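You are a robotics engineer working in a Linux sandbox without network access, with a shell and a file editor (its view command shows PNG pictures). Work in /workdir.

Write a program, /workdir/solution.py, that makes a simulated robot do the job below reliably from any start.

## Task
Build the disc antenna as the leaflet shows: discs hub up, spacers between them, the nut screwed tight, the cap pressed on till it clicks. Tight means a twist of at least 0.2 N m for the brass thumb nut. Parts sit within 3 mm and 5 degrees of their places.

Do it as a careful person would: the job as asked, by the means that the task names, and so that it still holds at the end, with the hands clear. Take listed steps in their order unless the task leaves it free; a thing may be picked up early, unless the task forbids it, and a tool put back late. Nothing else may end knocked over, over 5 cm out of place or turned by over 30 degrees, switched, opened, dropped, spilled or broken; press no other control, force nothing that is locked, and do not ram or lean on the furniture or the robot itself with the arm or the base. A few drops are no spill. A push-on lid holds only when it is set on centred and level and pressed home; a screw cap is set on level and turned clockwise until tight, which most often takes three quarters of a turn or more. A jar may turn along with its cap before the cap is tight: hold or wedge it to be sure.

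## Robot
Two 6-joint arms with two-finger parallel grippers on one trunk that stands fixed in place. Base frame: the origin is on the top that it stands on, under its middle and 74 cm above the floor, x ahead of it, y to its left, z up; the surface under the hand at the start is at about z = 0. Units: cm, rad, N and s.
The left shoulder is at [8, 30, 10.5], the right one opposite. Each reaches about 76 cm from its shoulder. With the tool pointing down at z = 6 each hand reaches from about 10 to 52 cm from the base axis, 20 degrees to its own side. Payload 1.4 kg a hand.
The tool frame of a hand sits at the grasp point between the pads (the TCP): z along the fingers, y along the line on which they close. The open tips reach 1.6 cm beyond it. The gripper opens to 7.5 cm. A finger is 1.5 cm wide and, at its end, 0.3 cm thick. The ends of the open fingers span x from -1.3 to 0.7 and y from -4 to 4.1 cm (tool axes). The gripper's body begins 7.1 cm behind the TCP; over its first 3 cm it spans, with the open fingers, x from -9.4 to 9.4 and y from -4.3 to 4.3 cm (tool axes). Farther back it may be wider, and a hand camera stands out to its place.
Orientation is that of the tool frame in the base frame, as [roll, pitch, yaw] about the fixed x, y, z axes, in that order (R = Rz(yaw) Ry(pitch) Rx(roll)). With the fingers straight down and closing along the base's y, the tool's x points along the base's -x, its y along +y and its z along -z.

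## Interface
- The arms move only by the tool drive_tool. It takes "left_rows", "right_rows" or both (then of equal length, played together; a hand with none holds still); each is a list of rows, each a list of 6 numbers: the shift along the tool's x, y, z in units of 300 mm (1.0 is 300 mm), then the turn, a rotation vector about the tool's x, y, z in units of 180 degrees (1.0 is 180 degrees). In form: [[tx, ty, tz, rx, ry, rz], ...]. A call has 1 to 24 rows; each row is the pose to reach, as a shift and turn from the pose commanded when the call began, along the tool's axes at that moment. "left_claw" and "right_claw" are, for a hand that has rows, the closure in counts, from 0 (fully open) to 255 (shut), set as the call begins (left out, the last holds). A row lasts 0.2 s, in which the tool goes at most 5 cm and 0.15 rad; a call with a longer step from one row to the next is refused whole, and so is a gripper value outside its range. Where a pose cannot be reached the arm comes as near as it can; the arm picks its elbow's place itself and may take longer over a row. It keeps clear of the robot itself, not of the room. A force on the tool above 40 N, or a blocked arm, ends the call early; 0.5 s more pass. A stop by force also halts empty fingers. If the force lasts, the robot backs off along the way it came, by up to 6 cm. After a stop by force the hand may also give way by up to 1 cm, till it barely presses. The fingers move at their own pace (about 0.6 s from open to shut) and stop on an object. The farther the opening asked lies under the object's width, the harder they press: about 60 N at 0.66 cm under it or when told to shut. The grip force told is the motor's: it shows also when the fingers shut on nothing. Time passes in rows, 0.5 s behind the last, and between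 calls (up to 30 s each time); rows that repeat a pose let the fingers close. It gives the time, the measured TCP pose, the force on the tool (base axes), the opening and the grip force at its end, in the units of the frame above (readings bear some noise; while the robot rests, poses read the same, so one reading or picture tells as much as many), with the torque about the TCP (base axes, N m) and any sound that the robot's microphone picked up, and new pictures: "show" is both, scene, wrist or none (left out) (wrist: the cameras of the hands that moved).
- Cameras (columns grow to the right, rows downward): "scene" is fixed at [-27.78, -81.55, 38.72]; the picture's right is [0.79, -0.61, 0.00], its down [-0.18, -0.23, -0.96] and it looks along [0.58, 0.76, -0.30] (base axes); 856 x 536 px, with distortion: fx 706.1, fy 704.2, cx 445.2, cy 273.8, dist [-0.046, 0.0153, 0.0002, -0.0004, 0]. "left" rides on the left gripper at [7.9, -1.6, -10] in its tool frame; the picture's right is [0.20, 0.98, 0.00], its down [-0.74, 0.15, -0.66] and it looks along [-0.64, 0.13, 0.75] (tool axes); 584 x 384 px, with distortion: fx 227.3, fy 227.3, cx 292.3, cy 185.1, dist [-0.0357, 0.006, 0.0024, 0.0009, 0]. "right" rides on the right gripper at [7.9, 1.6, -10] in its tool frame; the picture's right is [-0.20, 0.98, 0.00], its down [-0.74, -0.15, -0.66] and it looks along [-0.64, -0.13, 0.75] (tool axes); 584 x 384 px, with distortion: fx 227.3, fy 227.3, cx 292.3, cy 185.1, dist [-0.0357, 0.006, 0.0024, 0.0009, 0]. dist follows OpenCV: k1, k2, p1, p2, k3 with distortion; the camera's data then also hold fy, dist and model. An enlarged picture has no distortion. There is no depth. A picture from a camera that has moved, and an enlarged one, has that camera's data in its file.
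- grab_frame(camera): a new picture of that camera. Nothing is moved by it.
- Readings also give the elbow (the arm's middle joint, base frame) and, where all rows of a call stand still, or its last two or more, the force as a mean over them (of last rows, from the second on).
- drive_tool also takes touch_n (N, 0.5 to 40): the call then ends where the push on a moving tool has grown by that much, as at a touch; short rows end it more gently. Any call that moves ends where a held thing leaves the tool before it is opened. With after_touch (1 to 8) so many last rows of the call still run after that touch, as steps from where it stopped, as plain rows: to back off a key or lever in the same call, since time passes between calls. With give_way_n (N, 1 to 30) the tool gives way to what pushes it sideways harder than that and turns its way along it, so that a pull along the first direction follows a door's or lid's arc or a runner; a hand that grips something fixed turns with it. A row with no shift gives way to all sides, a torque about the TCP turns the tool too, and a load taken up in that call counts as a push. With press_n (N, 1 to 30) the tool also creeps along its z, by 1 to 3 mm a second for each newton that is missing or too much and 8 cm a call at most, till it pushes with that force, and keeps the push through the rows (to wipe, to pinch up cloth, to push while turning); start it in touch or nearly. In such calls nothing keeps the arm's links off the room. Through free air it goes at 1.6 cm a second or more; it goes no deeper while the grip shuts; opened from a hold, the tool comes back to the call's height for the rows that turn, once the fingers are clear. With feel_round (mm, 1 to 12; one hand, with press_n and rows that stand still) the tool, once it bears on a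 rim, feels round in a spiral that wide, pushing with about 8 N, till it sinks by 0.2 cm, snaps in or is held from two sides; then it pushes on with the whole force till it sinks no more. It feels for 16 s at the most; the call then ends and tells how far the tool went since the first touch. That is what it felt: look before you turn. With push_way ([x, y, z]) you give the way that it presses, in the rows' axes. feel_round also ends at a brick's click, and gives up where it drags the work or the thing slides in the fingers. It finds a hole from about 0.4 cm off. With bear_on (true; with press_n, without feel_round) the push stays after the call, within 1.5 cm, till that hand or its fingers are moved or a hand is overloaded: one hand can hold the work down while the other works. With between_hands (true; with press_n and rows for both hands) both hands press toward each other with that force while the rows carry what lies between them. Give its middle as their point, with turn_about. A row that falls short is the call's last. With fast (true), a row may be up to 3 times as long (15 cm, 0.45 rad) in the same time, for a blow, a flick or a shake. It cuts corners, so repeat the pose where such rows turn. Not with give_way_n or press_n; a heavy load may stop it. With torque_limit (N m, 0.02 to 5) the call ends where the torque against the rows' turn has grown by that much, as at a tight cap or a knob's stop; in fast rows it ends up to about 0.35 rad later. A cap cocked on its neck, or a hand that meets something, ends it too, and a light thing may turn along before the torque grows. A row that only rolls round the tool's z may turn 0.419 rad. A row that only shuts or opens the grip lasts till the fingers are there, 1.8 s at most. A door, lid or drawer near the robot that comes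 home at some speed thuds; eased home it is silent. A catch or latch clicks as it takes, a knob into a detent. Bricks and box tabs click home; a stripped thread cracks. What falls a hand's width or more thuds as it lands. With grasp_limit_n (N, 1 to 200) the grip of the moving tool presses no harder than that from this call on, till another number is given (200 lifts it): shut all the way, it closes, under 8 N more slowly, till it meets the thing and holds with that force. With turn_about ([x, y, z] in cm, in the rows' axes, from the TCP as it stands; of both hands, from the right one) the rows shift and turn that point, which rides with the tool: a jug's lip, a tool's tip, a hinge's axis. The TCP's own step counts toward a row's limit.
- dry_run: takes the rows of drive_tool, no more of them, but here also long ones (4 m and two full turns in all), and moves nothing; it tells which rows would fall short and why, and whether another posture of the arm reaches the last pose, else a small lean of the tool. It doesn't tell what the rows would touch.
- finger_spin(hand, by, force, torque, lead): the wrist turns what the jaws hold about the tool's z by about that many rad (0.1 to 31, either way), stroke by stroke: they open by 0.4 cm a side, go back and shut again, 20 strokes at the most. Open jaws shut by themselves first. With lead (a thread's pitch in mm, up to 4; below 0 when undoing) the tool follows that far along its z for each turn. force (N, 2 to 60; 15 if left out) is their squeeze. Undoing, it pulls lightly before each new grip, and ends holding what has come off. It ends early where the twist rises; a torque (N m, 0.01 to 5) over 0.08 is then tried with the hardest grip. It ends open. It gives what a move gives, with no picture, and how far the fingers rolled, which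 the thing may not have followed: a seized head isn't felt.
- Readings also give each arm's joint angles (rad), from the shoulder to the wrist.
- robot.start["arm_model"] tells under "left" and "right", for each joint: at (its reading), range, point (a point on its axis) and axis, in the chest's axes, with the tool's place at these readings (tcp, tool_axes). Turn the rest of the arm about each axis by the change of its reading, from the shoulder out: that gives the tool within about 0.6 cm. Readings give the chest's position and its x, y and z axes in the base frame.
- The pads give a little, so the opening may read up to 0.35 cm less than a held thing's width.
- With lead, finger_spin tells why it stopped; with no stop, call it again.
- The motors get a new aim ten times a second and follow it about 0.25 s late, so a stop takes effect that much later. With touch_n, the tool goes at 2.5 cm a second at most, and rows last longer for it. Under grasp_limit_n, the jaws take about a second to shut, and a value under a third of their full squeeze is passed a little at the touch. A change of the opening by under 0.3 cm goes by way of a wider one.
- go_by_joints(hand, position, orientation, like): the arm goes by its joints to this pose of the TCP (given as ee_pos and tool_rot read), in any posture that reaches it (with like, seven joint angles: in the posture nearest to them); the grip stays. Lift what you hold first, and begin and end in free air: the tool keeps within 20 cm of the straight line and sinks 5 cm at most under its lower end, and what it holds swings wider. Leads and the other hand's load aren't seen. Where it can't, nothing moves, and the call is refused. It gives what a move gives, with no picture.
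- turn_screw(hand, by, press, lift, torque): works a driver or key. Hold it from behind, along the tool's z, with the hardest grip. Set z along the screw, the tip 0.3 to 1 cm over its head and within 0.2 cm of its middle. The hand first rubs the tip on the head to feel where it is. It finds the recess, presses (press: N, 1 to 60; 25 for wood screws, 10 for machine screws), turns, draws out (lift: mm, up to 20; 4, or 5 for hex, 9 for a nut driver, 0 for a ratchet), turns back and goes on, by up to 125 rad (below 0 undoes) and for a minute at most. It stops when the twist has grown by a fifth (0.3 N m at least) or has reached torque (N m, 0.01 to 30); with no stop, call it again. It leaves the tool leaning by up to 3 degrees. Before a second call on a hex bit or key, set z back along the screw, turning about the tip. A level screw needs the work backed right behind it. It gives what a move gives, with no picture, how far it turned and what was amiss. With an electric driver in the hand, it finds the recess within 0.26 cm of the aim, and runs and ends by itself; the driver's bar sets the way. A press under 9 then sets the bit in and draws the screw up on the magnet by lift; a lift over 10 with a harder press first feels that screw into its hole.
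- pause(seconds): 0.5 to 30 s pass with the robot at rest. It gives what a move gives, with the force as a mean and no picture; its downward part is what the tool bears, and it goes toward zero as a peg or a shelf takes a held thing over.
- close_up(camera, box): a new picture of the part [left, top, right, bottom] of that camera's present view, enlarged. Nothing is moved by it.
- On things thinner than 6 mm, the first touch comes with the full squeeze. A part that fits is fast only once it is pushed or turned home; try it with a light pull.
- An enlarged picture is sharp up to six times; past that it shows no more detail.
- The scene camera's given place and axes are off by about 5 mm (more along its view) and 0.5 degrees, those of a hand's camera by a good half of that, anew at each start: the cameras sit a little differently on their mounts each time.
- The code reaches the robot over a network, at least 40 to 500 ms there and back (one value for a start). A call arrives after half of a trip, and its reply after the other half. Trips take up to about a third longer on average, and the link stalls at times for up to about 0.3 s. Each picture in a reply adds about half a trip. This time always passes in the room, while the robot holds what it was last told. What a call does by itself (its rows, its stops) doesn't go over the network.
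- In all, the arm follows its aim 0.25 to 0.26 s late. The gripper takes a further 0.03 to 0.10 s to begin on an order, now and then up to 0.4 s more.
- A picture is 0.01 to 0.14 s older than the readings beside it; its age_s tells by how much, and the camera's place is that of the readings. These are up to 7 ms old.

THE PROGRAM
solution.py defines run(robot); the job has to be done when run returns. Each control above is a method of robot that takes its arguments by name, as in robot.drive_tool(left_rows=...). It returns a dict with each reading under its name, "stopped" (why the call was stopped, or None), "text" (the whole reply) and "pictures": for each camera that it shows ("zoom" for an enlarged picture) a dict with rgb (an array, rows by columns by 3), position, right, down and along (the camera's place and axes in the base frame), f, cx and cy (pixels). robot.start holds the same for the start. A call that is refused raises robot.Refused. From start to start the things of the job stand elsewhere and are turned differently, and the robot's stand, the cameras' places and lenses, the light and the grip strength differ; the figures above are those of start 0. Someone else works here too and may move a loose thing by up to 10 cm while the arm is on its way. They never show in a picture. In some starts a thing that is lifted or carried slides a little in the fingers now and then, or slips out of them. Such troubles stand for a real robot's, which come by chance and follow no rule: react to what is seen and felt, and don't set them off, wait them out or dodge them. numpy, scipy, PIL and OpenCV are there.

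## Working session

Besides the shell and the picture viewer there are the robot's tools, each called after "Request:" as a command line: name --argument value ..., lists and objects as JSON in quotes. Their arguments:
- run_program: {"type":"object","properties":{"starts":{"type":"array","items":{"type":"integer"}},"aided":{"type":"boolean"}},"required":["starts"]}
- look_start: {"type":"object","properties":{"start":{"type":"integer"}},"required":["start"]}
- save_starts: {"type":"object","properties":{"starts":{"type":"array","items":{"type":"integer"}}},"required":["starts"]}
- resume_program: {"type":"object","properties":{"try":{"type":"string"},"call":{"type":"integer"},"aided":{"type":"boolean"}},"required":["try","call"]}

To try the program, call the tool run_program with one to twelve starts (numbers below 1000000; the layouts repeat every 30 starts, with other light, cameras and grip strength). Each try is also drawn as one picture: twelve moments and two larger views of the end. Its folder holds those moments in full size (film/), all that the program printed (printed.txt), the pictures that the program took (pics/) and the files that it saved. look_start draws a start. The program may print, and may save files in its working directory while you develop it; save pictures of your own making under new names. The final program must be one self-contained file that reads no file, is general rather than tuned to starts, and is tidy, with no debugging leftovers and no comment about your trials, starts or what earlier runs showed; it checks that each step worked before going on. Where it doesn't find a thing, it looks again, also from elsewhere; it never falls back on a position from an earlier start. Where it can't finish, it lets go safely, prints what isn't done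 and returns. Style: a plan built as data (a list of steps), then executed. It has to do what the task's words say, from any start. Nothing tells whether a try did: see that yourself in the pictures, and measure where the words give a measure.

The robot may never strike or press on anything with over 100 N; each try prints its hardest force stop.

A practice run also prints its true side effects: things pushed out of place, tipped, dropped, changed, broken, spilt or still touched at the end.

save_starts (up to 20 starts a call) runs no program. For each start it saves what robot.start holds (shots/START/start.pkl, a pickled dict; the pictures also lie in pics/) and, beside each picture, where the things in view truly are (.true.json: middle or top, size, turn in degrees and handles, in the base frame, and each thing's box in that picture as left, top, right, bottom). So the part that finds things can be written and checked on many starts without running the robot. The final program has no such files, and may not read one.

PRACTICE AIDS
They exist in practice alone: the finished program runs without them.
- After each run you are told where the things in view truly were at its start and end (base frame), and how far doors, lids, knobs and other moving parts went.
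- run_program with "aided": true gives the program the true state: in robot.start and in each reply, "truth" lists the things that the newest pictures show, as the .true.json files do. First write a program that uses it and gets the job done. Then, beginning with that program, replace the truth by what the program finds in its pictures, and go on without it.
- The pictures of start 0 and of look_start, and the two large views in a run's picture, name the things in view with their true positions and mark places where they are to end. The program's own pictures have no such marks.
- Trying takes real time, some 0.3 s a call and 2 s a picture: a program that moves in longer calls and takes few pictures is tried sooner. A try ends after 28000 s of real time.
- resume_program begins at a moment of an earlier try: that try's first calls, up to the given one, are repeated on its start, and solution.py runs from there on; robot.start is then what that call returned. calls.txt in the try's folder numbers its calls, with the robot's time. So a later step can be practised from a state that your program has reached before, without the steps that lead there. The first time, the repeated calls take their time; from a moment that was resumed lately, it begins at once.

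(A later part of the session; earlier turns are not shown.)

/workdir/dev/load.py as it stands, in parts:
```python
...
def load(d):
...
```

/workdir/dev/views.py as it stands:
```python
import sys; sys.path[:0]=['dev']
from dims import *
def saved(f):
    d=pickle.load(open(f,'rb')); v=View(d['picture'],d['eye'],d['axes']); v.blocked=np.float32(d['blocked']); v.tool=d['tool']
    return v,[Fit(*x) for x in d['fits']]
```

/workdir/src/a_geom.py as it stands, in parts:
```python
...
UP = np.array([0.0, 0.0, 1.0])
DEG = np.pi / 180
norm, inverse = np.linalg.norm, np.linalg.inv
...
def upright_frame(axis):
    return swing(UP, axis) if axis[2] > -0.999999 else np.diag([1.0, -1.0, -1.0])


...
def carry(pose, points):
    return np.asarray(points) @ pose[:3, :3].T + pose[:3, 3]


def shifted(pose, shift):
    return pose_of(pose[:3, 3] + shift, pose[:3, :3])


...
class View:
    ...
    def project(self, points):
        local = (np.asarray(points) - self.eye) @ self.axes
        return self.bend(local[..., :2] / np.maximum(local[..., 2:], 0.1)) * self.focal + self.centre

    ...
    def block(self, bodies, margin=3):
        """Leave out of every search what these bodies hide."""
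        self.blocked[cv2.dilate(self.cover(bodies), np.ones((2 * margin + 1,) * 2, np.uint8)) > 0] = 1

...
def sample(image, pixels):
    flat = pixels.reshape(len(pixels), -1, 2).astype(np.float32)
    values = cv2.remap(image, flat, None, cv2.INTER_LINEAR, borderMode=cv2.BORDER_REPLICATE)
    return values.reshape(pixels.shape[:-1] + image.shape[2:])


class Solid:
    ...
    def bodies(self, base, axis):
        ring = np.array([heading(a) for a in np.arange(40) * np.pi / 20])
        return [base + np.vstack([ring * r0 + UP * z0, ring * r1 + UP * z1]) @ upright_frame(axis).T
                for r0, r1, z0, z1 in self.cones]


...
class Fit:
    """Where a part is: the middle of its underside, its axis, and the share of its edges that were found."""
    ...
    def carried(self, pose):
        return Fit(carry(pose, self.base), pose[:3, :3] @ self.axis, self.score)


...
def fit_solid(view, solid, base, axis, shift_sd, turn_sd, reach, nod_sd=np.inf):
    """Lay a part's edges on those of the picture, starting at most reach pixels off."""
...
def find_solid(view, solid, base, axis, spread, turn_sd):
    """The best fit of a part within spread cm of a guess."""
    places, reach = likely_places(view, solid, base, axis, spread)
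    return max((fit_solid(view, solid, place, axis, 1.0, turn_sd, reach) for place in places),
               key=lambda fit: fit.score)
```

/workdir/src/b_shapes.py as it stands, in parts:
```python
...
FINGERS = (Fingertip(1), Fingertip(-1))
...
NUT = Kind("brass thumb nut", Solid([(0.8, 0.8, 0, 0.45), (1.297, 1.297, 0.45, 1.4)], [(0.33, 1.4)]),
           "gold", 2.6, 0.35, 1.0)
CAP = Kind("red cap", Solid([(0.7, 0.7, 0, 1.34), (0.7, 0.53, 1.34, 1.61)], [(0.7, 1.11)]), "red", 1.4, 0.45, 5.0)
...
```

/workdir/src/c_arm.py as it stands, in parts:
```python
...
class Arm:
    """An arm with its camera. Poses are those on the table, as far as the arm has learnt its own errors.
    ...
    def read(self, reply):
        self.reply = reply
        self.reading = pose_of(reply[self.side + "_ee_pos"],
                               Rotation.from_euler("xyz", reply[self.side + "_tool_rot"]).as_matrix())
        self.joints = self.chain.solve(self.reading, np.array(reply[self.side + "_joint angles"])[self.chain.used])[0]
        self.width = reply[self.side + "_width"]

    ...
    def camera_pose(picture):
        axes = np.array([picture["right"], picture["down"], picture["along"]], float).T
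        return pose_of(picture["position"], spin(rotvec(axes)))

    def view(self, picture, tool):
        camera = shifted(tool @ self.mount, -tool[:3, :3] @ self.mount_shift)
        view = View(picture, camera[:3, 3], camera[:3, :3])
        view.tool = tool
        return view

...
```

View /tmp/m.png

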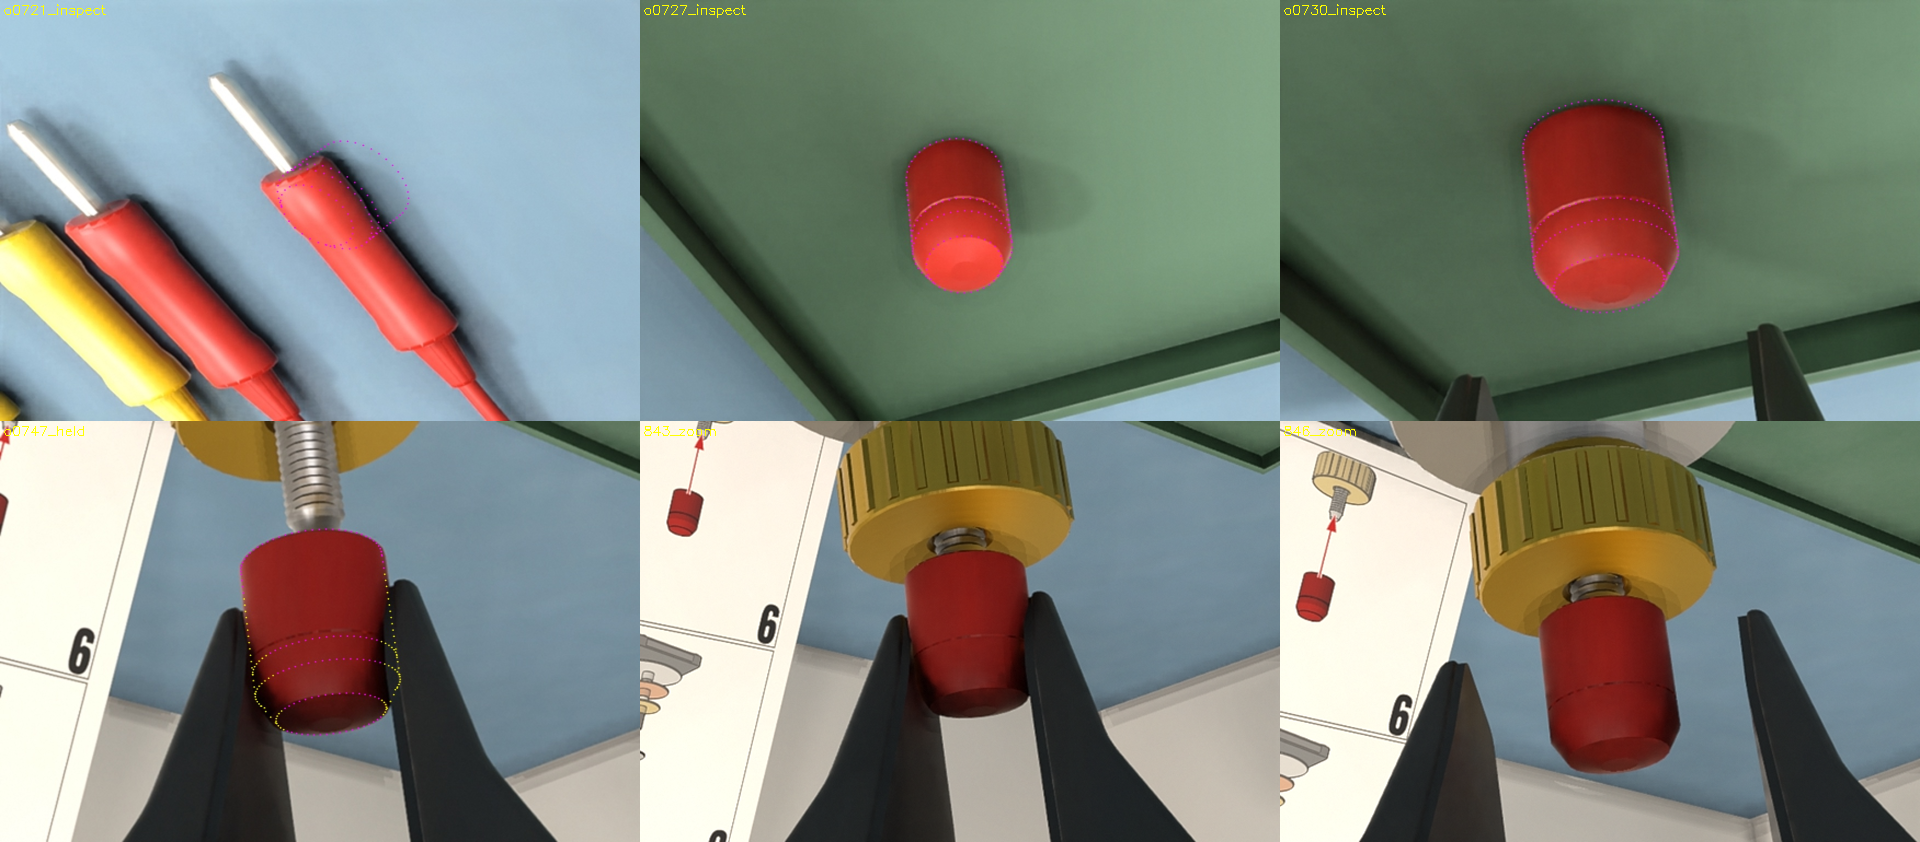

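```bash
cd /workdir; cat > dev/capfit.py <<'E'
import sys; sys.path[:0]=['dev']
from views import *
exec(open('src/c_arm.py').read())
C=pickle.load(open('runs/028_start9/cp_cap.pkl','rb')); A=C['arms']['right']
def viewof(f,width):
    p=pic(f); v=view(p); cam=Arm.camera_pose(p); tool=cam@inverse(A['mount']); tool=shifted(tool,tool[:3,:3]@A['mount_shift'])
    v.tool=tool; v.block([carry(tool,b) for b in FINGERS[0].bodies(width)+FINGERS[1].bodies(width)]); return v
def profile(v,base,axis,r,zs,far=False):
    # edge strength of the near half of a ring by height
    F=upright_frame(axis); e=(v.eye-base)@F; a=np.arctan2(e[1],e[0])+np.linspace(-.7,.7,31)+(np.pi if far else 0)
    P=base+np.stack([r*np.cos(a)+0*zs[:,None],r*np.sin(a)+0*zs[:,None],zs[:,None]+0*a],-1)@F.T
    c=sample(v.rgb,v.project(P)).mean(1); g=norm(np.gradient(c,axis=0),axis=1); 
    k=[i for i in range(1,len(g)-1) if g[i]>g[i-1] and g[i]>=g[i+1] and g[i]>0.5]
    return [(round(zs[i],3),round(float(g[i]),1)) for i in k]
zs=np.arange(-0.15,1.8,0.005)
for n in (727,730,725):
    v,(f,)=saved('runs/028_start9/o%04d_inspect.pkl'%n); f=fit_solid(v,CAP.solid,f.base,UP,.5,1e-4,5); print(n,f.score,f.base,'eye',v.eye-f.base); print(profile(v,f.base,UP,.7,zs)); print(' far r.5',profile(v,f.base,UP,.5,zs[260:],True),'near r.5',profile(v,f.base,UP,.5,zs[300:]))
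v=viewof('runs/028_start9/pics/846_zoom.png',3.0); g=Fit(**A['held']).carried(v.tool)
vb=viewof('runs/028_start9/pics/846_zoom.png',3.0); vb.block(CAP.solid.bodies(g.base,g.axis),10)
nut=find_solid(vb,NUT.solid,g.base-g.axis*1.7,g.axis,0.8,3*DEG); print('nut',nut.score)
f=find_solid(v,CAP.solid,nut.base+nut.axis*1.78,nut.axis,.3,1e-4); print('cap',f.score,(f.base-nut.base)@upright_frame(nut.axis),'eye',(v.eye-f.base)@upright_frame(nut.axis))
b=nut.base+nut.axis*1.78; print(profile(v,b,nut.axis,.7,zs)); print(' far r.5',profile(v,b,nut.axis,.5,zs[260:],True),'near r.5',profile(v,b,nut.axis,.5,zs[300:]))
a=cv2.imread('runs/028_start9/pics/846_zoom.png'); v2,_=saved('runs/028_start9/o0730_inspect.pkl')
cv2.imwrite('/tmp/m.png',np.hstack([cv2.resize(a[140:340,210:400],None,fx=4.5,fy=4.5,interpolation=cv2.INTER_CUBIC),cv2.resize(v2.picture['rgb'][85:285,200:390,::-1],None,fx=4.5,fy=4.5,interpolation=cv2.INTER_CUBIC)]))
E
python dev/capfit.py | sed 's/np.float64//g'
```

```text
727 0.6579371314336223 [ 37.858 -34.546   0.507] eye [-12.288   3.593  12.341]
[((-0.11), 0.8), ((-0.06), 0.6), ((0.035), 3.2), ((0.045), 3.2), ((0.105), 8.0), ((0.185), 0.6), ((0.215), 0.6), ((0.255), 0.6), ((0.28), 0.5), ((1.025), 0.5), ((1.06), 16.0), ((1.095), 16.0), ((1.135), 1.4), ((1.165), 1.1), ((1.21), 0.9), ((1.24), 0.9), ((1.295), 0.9), ((1.34), 0.7), ((1.385), 0.6), ((1.45), 0.6), ((1.495), 0.5), ((1.55), 0.6), ((1.595), 0.6), ((1.62), 0.6), ((1.655), 0.6), ((1.705), 0.6), ((1.75), 3.6)]
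 far r.5 [((1.195), 0.6), ((1.645), 12.0)] near r.5 [((1.375), 0.6), ((1.39), 0.6), ((1.42), 0.7), ((1.44), 0.7), ((1.48), 0.7), ((1.515), 0.6), ((1.565), 5.9)]
730 0.5228116262355375 [ 38.015 -34.621   0.368] eye [-12.457   3.473   8.198]
[((-0.14), 0.7), ((-0.115), 1.0), ((-0.09), 1.2), ((-0.06), 1.4), ((-0.035), 1.8), ((0.005), 5.2), ((0.05), 8.9), ((0.11), 1.0), ((0.13), 1.0), ((0.165), 1.1), ((0.22), 0.8), ((1.005), 0.7), ((1.035), 16.2), ((1.06), 14.7), ((1.09), 1.2), ((1.12), 0.7), ((1.14), 0.8), ((1.17), 0.8), ((1.185), 0.8), ((1.2), 0.7), ((1.23), 0.6), ((1.265), 0.8), ((1.29), 0.7), ((1.325), 0.6), ((1.34), 0.5), ((1.38), 0.8), ((1.43), 0.5), ((1.45), 0.6), ((1.475), 0.7), ((1.515), 0.6), ((1.55), 0.7), ((1.595), 0.6), ((1.61), 0.6), ((1.63), 0.6), ((1.685), 2.7)]
 far r.5 [((1.35), 0.5), ((1.54), 4.3), ((1.62), 11.5)] near r.5 [((1.365), 0.6), ((1.385), 0.6), ((1.4), 0.6), ((1.43), 0.7), ((1.455), 0.6), ((1.48), 0.7), ((1.5), 0.8), ((1.57), 4.1)]
725 0.6742863486527549 [ 37.844 -34.442   0.562] eye [-12.543   6.265  25.39 ]
[((-0.055), 0.9), ((0.095), 4.5), ((0.29), 0.5), ((1.05), 2.9), ((1.11), 2.0), ((1.185), 0.9), ((1.245), 0.6), ((1.27), 0.6), ((1.31), 0.5), ((1.325), 0.6), ((1.345), 0.5)]
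 far r.5 [((1.195), 0.7), ((1.69), 6.4), ((1.705), 6.3)] near r.5 [((1.52), 5.6)]
nut 0.8784268226346921
cap 0.5357361239469569 [-0.003 -0.001  1.785] eye [-8.653 -9.653  6.287]
[((-0.09), 6.1), ((-0.065), 5.1), ((-0.03), 2.7), ((0.01), 3.3), ((0.035), 4.5), ((0.06), 2.2), ((0.085), 11.8), ((0.105), 6.0), ((1.065), 4.0), ((1.09), 3.1), ((1.12), 0.6), ((1.68), 4.9), ((1.7), 1.0), ((1.725), 0.6)]
 far r.5 [((1.235), 3.5), ((1.27), 1.7), ((1.475), 1.2), ((1.52), 0.7), ((1.635), 14.4), ((1.685), 1.3), ((1.705), 1.1), ((1.735), 2.6), ((1.77), 1.4), ((1.785), 1.5)] near r.5 [((1.6), 7.6), ((1.64), 0.5)]
```

View /tmp/m.png

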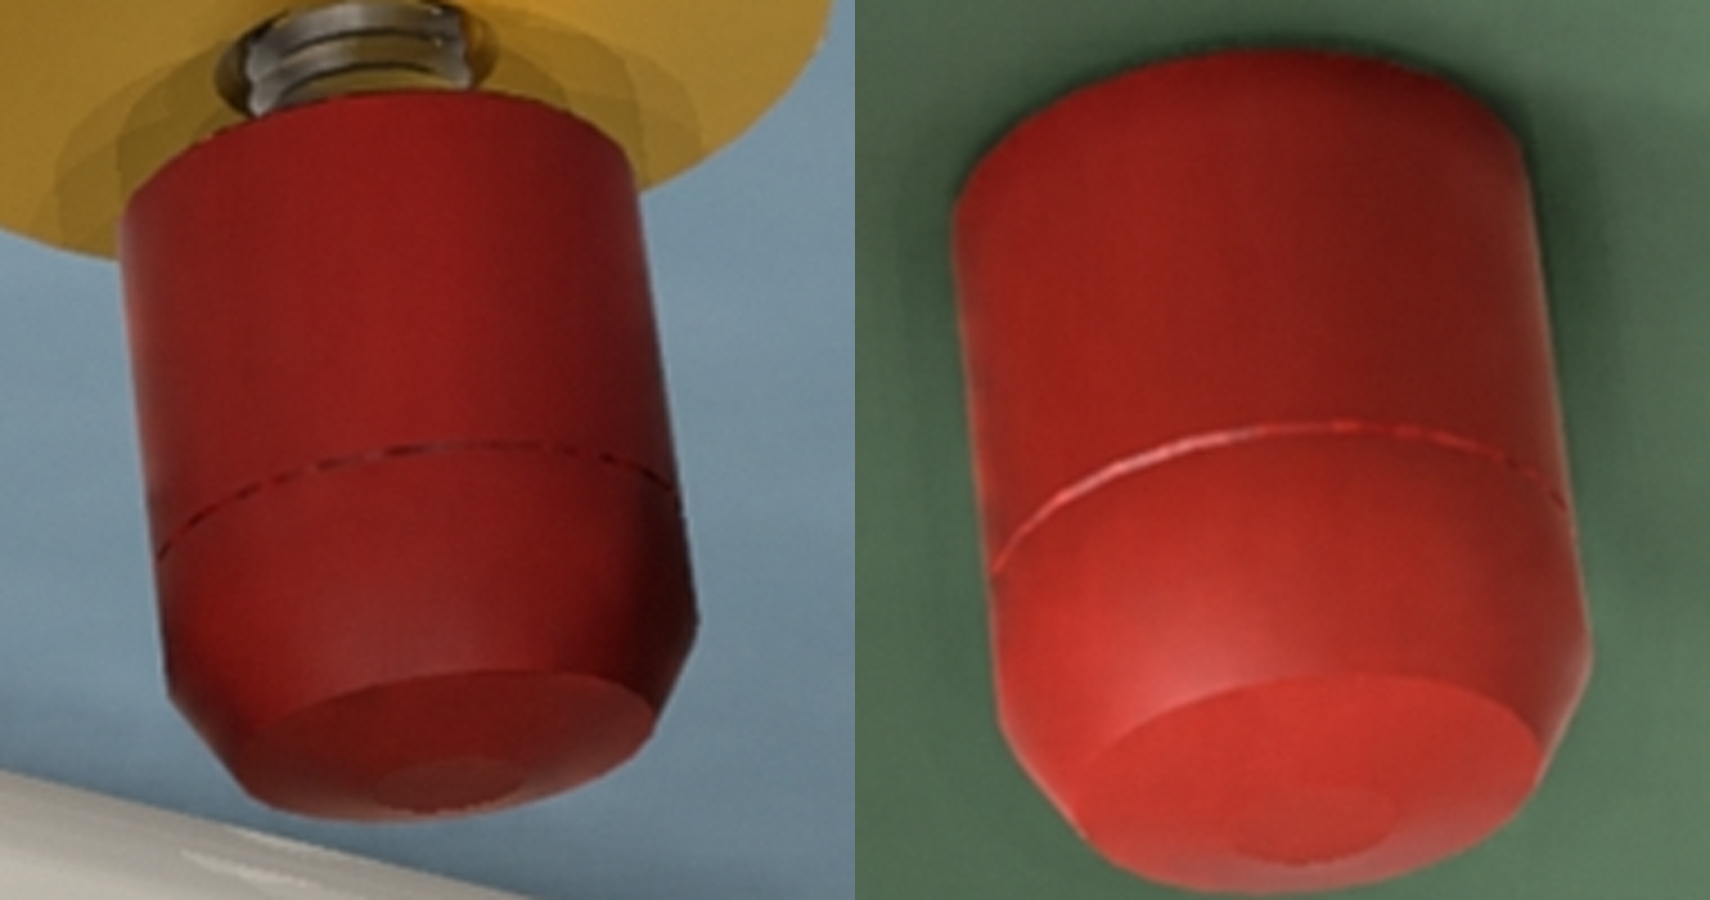

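```bash
cd /workdir && ls && wc -l src/*.py dev/*.py && cat mk.sh && cat src/a_geom.py
```

```text
dev
mk.sh
pics
runs
shots
solution.py
src
start0
   332 src/a_geom.py
   215 src/b_shapes.py
   243 src/c_arm.py
   270 src/d_job.py
    74 dev/base.py
    24 dev/capfit.py
    23 dev/det.py
    23 dev/dims.py
    48 dev/dims2.py
    23 dev/e1.py
    20 dev/e10.py
    14 dev/e11.py
    25 dev/e12.py
    71 dev/e13.py
    31 dev/e2.py
    33 dev/e3.py
    10 dev/e4.py
    27 dev/e5.py
    14 dev/e6.py
    22 dev/e7.py
    12 dev/e8.py
    42 dev/e9.py
    43 dev/hook.py
    31 dev/kin.py
    20 dev/lag.py
    25 dev/lag2.py
     9 dev/lag3.py
    18 dev/load.py
    10 dev/mont.py
    26 dev/nutfit.py
    14 dev/rod.py
    23 dev/rod2.py
    25 dev/scale.py
    26 dev/stiff.py
    66 dev/study.py
    29 dev/study2.py
    17 dev/tip.py
    28 dev/tip2.py
    14 dev/tip3.py
     5 dev/views.py
  2025 total
#!/bin/bash
# mk.sh [dev tail files...]
cd /workdir; cat src/*.py "$@" > solution.py; python -m pyflakes solution.py 2>/dev/null; python -m py_compile solution.py && rm -rf __pycache__
import cv2
import numpy as np
from scipy import ndimage
from scipy.spatial.transform import Rotation

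UP = np.array([0.0, 0.0, 1.0])
DEG = np.pi / 180
norm, inverse = np.linalg.norm, np.linalg.inv


# ---------------------------------------------------------------- geometry

def unit(v):
    return v / norm(v, axis=-1, keepdims=True)


def spin(rotvec):
    return cv2.Rodrigues(np.asarray(rotvec, float))[0]


def rotvec(R):
    return Rotation.from_matrix(R).as_rotvec()


def swing(a, b):
    """The shortest turn that takes the direction a to b."""
    c = np.cross(a, b)
    return spin(c * np.arctan2(norm(c), a @ b) / max(norm(c), 1e-12))


def angle(a, b):
    return np.arctan2(norm(np.cross(a, b)), a @ b)


def upright_frame(axis):
    return swing(UP, axis) if axis[2] > -0.999999 else np.diag([1.0, -1.0, -1.0])


def heading(azimuth):
    return np.array([np.cos(azimuth), np.sin(azimuth), 0.0])


def leaning(azimuth, lean):
    """Tool axes for fingers that point down and lean toward an azimuth, closing level."""
    return spin(UP * azimuth) @ spin([0, -lean, 0]) @ np.diag([-1.0, 1.0, -1.0])


def pose_of(position, axes):
    pose = np.eye(4)
    pose[:3, :3], pose[:3, 3] = axes, position
    return pose


def carry(pose, points):
    return np.asarray(points) @ pose[:3, :3].T + pose[:3, 3]


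def shifted(pose, shift):
    return pose_of(pose[:3, 3] + shift, pose[:3, :3])


def turn_about(point, turn):
    return pose_of(point - turn @ point, turn)


def gap_between(a, b):
    """The shift and the turn, in base axes, that take pose a to pose b."""
    return np.r_[b[:3, 3] - a[:3, 3], rotvec(b[:3, :3] @ a[:3, :3].T)]


def nudged(pose, gap):
    return pose_of(pose[:3, 3] + gap[:3], spin(gap[3:]) @ pose[:3, :3])


def line(start, end, step, turn):
    """Poses from after start up to end, at most a step and a turn apart."""
    gap = gap_between(start, end)
    count = int(max(norm(gap[:3]) / step, norm(gap[3:]) / turn)) + 1
    return [nudged(start, gap * (i + 1) / count) for i in range(count)]


def off_segment(points, a, b):
    """Distances of points from the segment from a to b."""
    share = np.clip((points - a) @ (b - a) / max((b - a) @ (b - a), 1e-9), 0, 1)
    return norm(points - a - share[..., None] * (b - a), axis=-1)


# ---------------------------------------------------------------- finding shapes in pictures

class View:
    """A picture with its camera, placed in some frame."""

    def __init__(self, picture, eye, axes):
        self.picture, self.eye, self.axes = picture, eye, axes
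        self.rgb = picture["rgb"].astype(np.float32)
        self.size = np.array(self.rgb.shape[1::-1])
        self.focal = np.array([picture["f"], picture.get("fy", picture["f"])])
        self.centre = np.array([picture["cx"], picture["cy"]])
        self.dist = np.asarray(picture.get("dist", np.zeros(5)), float)
        self.blocked = np.zeros(self.rgb.shape[:2], np.float32)

    def bend(self, xy):
        k1, k2, p1, p2, k3 = self.dist
        x, y = xy[..., 0], xy[..., 1]
        r2 = np.minimum(x * x + y * y, 4.0)
        radial = 1 + r2 * (k1 + r2 * (k2 + r2 * k3))
        return np.stack([x * radial + 2 * p1 * x * y + p2 * (r2 + 2 * x * x),
                         y * radial + 2 * p2 * x * y + p1 * (r2 + 2 * y * y)], -1)

    def project(self, points):
        local = (np.asarray(points) - self.eye) @ self.axes
        return self.bend(local[..., :2] / np.maximum(local[..., 2:], 0.1)) * self.focal + self.centre

    def rays(self, pixels):
        seen = (np.asarray(pixels, float) - self.centre) / self.focal
        xy = seen
        for _ in range(5):
            xy = xy + seen - self.bend(xy)
        return unit(np.concatenate([xy, np.ones_like(xy[..., :1])], -1)) @ self.axes.T

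    def on_level(self, pixels, z):
        rays = self.rays(pixels)
        return self.eye + rays * (z - self.eye[2]) / np.minimum(rays[..., 2:], -0.02)

    def inside(self, pixels, margin=0):
        return np.all((pixels >= margin) & (pixels <= self.size - 1 - margin), -1)

    def clear(self, pixels, margin=0):
        return self.inside(pixels, margin) & (sample(self.blocked, pixels) == 0)

    def cover(self, bodies):
        """The part of the picture that convex bodies, each given by its points, take up."""
        mask = np.zeros(self.rgb.shape[:2], np.uint8)
        for body in bodies:
            pixels = np.clip(self.project(body), -3000, 3000)
            cv2.fillConvexPoly(mask, cv2.convexHull(np.int32(pixels * 16)), 1, shift=4)
        return mask

    def block(self, bodies, margin=3):
        """Leave out of every search what these bodies hide."""
        self.blocked[cv2.dilate(self.cover(bodies), np.ones((2 * margin + 1,) * 2, np.uint8)) > 0] = 1

    def scale(self, point):
        """Pixels to the centimetre at a point."""
        return self.focal[0] / max((point - self.eye) @ self.axes[:, 2], 0.1)


def sample(image, pixels):
    flat = pixels.reshape(len(pixels), -1, 2).astype(np.float32)
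    values = cv2.remap(image, flat, None, cv2.INTER_LINEAR, borderMode=cv2.BORDER_REPLICATE)
    return values.reshape(pixels.shape[:-1] + image.shape[2:])


class Solid:
    """A turned part: cones (radius below, radius above, from, to) and further rings (radius, height)."""

    def __init__(self, cones, rings=(), rims=True):
        self.cones = cones
        self.rings = sorted(set(rings) | {rim for c in cones for rim in ((c[0], c[2]), (c[1], c[3])) if rims})
        self.radius = max(max(c[:2]) for c in cones)
        self.height = max(c[3] for c in cones)
        self.middle = (self.height + min(c[2] for c in cones)) / 2

    def hides(self, points, eye):
        """Which points, in the part's own axes, lie behind or in it."""
        way = eye - points
        way[:, 2] = np.where(np.abs(way[:, 2]) < 1e-6, 1e-6, way[:, 2])
        nearest = -(points[:, :2] * way[:, :2]).sum(1) / np.maximum((way[:, :2] ** 2).sum(1), 1e-9)
        hidden = np.zeros(len(points), bool)
        for r0, r1, z0, z1 in self.cones:
            a, b = (z0 + 0.002 - points[:, 2]) / way[:, 2], (z1 - 0.002 - points[:, 2]) / way[:, 2]
            first, last = np.maximum(np.minimum(a, b), 0), np.maximum(a, b)
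            for t in (first, last, np.clip(nearest, first, last)):
                p = points + way * t[:, None]
                radius = r0 + (r1 - r0) * (p[:, 2] - z0) / (z1 - z0)
                hidden |= (last > first) & (norm(p[:, :2], axis=1) < radius - 0.002)
        return hidden

    def edges(self, base, axis, eye, step):
        """Visible edge points about a step apart, and their directions."""
        frame = upright_frame(axis)
        eye = (eye - base) @ frame
        facing = np.arctan2(eye[1], eye[0])
        arcs = [(r, z, np.linspace(0, 2 * np.pi, int(np.clip(2 * np.pi * r / step, 16, 200)), endpoint=False))
                for r, z in self.rings]
        points = [np.c_[r * np.cos(a), r * np.sin(a), 0 * a + z] for r, z, a in arcs]
        ways = [np.c_[-np.sin(a), np.cos(a), 0 * a] for _, _, a in arcs]
        for r0, r1, z0, z1 in self.cones:
            at_eye = (r0 + (r1 - r0) * (eye[2] - z0) / (z1 - z0)) / max(norm(eye[:2]), 1e-6)
            count = int((z1 - z0) / step)
            if abs(at_eye) < 1 and count:
                t = (np.arange(count)[:, None] + 0.5) / count
                for side in (-1, 1):
                    out = heading(facing + side * np.arccos(at_eye))
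                    low, high = out * r0 + UP * z0, out * r1 + UP * z1
                    points.append(low + (high - low) * t)
                    ways.append(np.tile(unit(high - low), (count, 1)))
        points, ways = np.vstack(points), np.vstack(ways)
        seen = ~self.hides(points, eye)
        return base + points[seen] @ frame.T, ways[seen] @ frame.T

    def bodies(self, base, axis):
        ring = np.array([heading(a) for a in np.arange(40) * np.pi / 20])
        return [base + np.vstack([ring * r0 + UP * z0, ring * r1 + UP * z1]) @ upright_frame(axis).T
                for r0, r1, z0, z1 in self.cones]


def edge_candidates(image, pixels, normals, reach):
    """For each pixel, the offsets along its normal at which the picture has edges, and their strength."""
    steps = np.arange(-reach - 1, reach + 1.01, 0.5)
    along = np.array([-1.5, 0, 1.5])[:, None] * (normals[:, None, None, ::-1] * [1, -1])
    cuts = sample(image, pixels[:, None, None] + steps[:, None, None] * normals[:, None, None] + along).mean(2)
    slope = norm(ndimage.gaussian_filter1d(cuts, 1.4, axis=1, order=1, mode="nearest"), axis=2) * 2
    before, here, after = slope[:, :-2], slope[:, 1:-1], slope[:, 2:]
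    peak = (here > before) & (here >= after)
    offsets = steps[1:-1] + 0.25 * (before - after) / np.minimum(before - 2 * here + after, -1e-6)
    strength = np.where(peak & (here > 1.5), (here - 1.5) / (np.abs(here) + 6.0), 0)
    best = np.argsort(-strength, 1)[:, :6]
    return np.take_along_axis(offsets, best, 1), np.take_along_axis(strength, best, 1)


def rigid_slopes(view, points, ways, pivot):
    """Pixels and normals of edge points, and their shift along the normal for a small rigid motion."""
    pixels = view.project(points)
    normals = unit(view.project(points + 0.01 * ways) - pixels + 1e-9)[:, ::-1] * [1, -1]
    shift = np.stack([((view.project(points + 0.01 * e) - pixels) * normals).sum(1) * 100
                      for e in np.eye(3)], 1)
    return pixels, normals, np.hstack([shift, np.cross(points - pivot, shift)])


def settle_edges(slopes, offsets, strength, prior, pull, start, widths):
    """Soft matching of model edges to picture edges, ever narrower; gives the motion and its certainty."""
    motion = start
    for width in widths:
        for _ in range(3):
            miss = offsets - (slopes @ motion)[:, None]
            odds = strength * np.exp(-0.5 * (miss / width) ** 2)
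            share = odds / (odds.sum(1, keepdims=True) + 0.08)
            weight = share.sum(1) / (3 * width) ** 2
            certainty = (slopes.T * weight) @ slopes
            motion = np.linalg.solve(certainty + prior,
                                     slopes.T @ (share * offsets).sum(1) / (3 * width) ** 2 + prior @ pull)
    miss = offsets - (slopes @ motion)[:, None]
    support = (np.minimum(strength / 0.4, 1) * np.exp(-0.5 * (miss / 1.0) ** 2)).max(1)
    return motion, certainty, support


class Fit:
    """Where a part is: the middle of its underside, its axis, and the share of its edges that were found."""

    def __init__(self, base, axis, score=0.0, certainty=None):
        self.base, self.axis, self.score, self.certainty = base, axis, score, certainty

    def carried(self, pose):
        return Fit(carry(pose, self.base), pose[:3, :3] @ self.axis, self.score)


def nodding(view, base, axis):
    """The motion in which a part tips toward the camera."""
    return np.r_[0, 0, 0, unit(np.cross(axis, view.eye - base))]


def fit_solid(view, solid, base, axis, shift_sd, turn_sd, reach, nod_sd=np.inf):
    """Lay a part's edges on those of the picture, starting at most reach pixels off."""
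    nod = nodding(view, base, axis) / nod_sd
    prior = np.diag(1 / np.r_[np.ones(3) * shift_sd, np.ones(3) * turn_sd] ** 2) + np.outer(nod, nod)
    middle = first_middle = base + axis * solid.middle
    first_axis, fit = axis, Fit(base, axis)
    for reach in (reach, max(reach / 2, 3), 3):
        points, ways = solid.edges(fit.base, fit.axis, view.eye, 4 / view.scale(middle))
        pixels, normals, slopes = rigid_slopes(view, points, ways, middle)
        usable = view.clear(pixels, 3)
        if usable.sum() < 12:
            return Fit(base, axis)
        offsets, strength = edge_candidates(view.rgb, pixels[usable], normals[usable], reach)
        motion, certainty, support = settle_edges(
            slopes[usable], offsets, strength, prior, np.r_[first_middle - middle, np.cross(fit.axis, first_axis)],
            np.zeros(6), np.geomspace(reach / 2, 0.6, 5))
        middle, new_axis = middle + motion[:3], spin(motion[3:]) @ fit.axis
        fit = Fit(middle - new_axis * solid.middle, new_axis, support.mean(), certainty)
    return fit


def edge_field(image):
    """The direction of the picture's edges as a doubled angle, of length one where they are strong."""
    smooth = cv2.GaussianBlur(image, (0, 0), 1.0)
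    gx, gy = cv2.Sobel(smooth, -1, 1, 0) / 8, cv2.Sobel(smooth, -1, 0, 1) / 8
    xx, yy, xy = (gx * gx).sum(2), (gy * gy).sum(2), (gx * gy).sum(2)
    return np.dstack([xx - yy, 2 * xy]) / (xx + yy + 12)[..., None]


def likely_places(view, solid, base, axis, spread, count=3):
    """Slide a part's outline over the picture, nearer and farther too, up to spread cm from a guess."""
    middle = base + axis * solid.middle
    scale, distance = view.scale(middle), norm(middle - view.eye)
    shrink = max(1.0, solid.radius * scale / 45)
    field = edge_field(cv2.resize(view.rgb, None, fx=1 / shrink, fy=1 / shrink, interpolation=cv2.INTER_AREA))
    field *= 1 - cv2.resize(view.blocked, field.shape[1::-1])[..., None]
    reach = int(spread * scale / shrink) + 2
    margin = 2 * reach + 1
    field = np.pad(field, ((margin, margin), (margin, margin), (0, 0)))
    extent = max(2 * solid.radius, 2 * (solid.height - solid.middle)) * scale / shrink
    steps = int(spread / distance * extent / 4)
    found = []
    for depth in distance + np.arange(-steps, steps + 1) * 4 * distance / extent:
        centre = view.eye + unit(middle - view.eye) * depth
        points, ways = solid.edges(centre - axis * solid.middle, axis, view.eye, 4 * shrink / scale)
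        pixels = view.project(points)
        way = unit(view.project(points + 0.01 * ways) - pixels + 1e-9)
        doubled = np.float32(np.c_[way[:, 1] ** 2 - way[:, 0] ** 2, -2 * way[:, 0] * way[:, 1]])
        corners = np.int32(np.round((pixels + 0.5) / shrink - 0.5)) + margin - reach
        usable = np.all((corners >= 0) & (corners + margin <= field.shape[1::-1]), 1)
        score = np.zeros((margin, margin), np.float32)
        for (x, y), direction in zip(corners[usable], doubled[usable]):
            score += field[y:y + margin, x:x + margin] @ direction / len(points)
        for _ in range(count):
            _, best, _, (x, y) = cv2.minMaxLoc(score)
            pixel = view.project(centre) + np.array([x - reach, y - reach]) * shrink
            found.append((best, pixel, view.eye + view.rays(pixel) * depth - axis * solid.middle))
            cv2.circle(score, (x, y), 5, -1, -1)
    places = []
    for _, pixel, place in sorted(found, key=lambda f: -f[0]):
        if len(places) < count and all(norm(pixel - p) > 5 * shrink for p, _ in places):
            places.append((pixel, place))
    return [place for _, place in places], 5 * shrink


def find_solid(view, solid, base, axis, spread, turn_sd):
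    """The best fit of a part within spread cm of a guess."""
    places, reach = likely_places(view, solid, base, axis, spread)
    return max((fit_solid(view, solid, place, axis, 1.0, turn_sd, reach) for place in places),
               key=lambda fit: fit.score)
```

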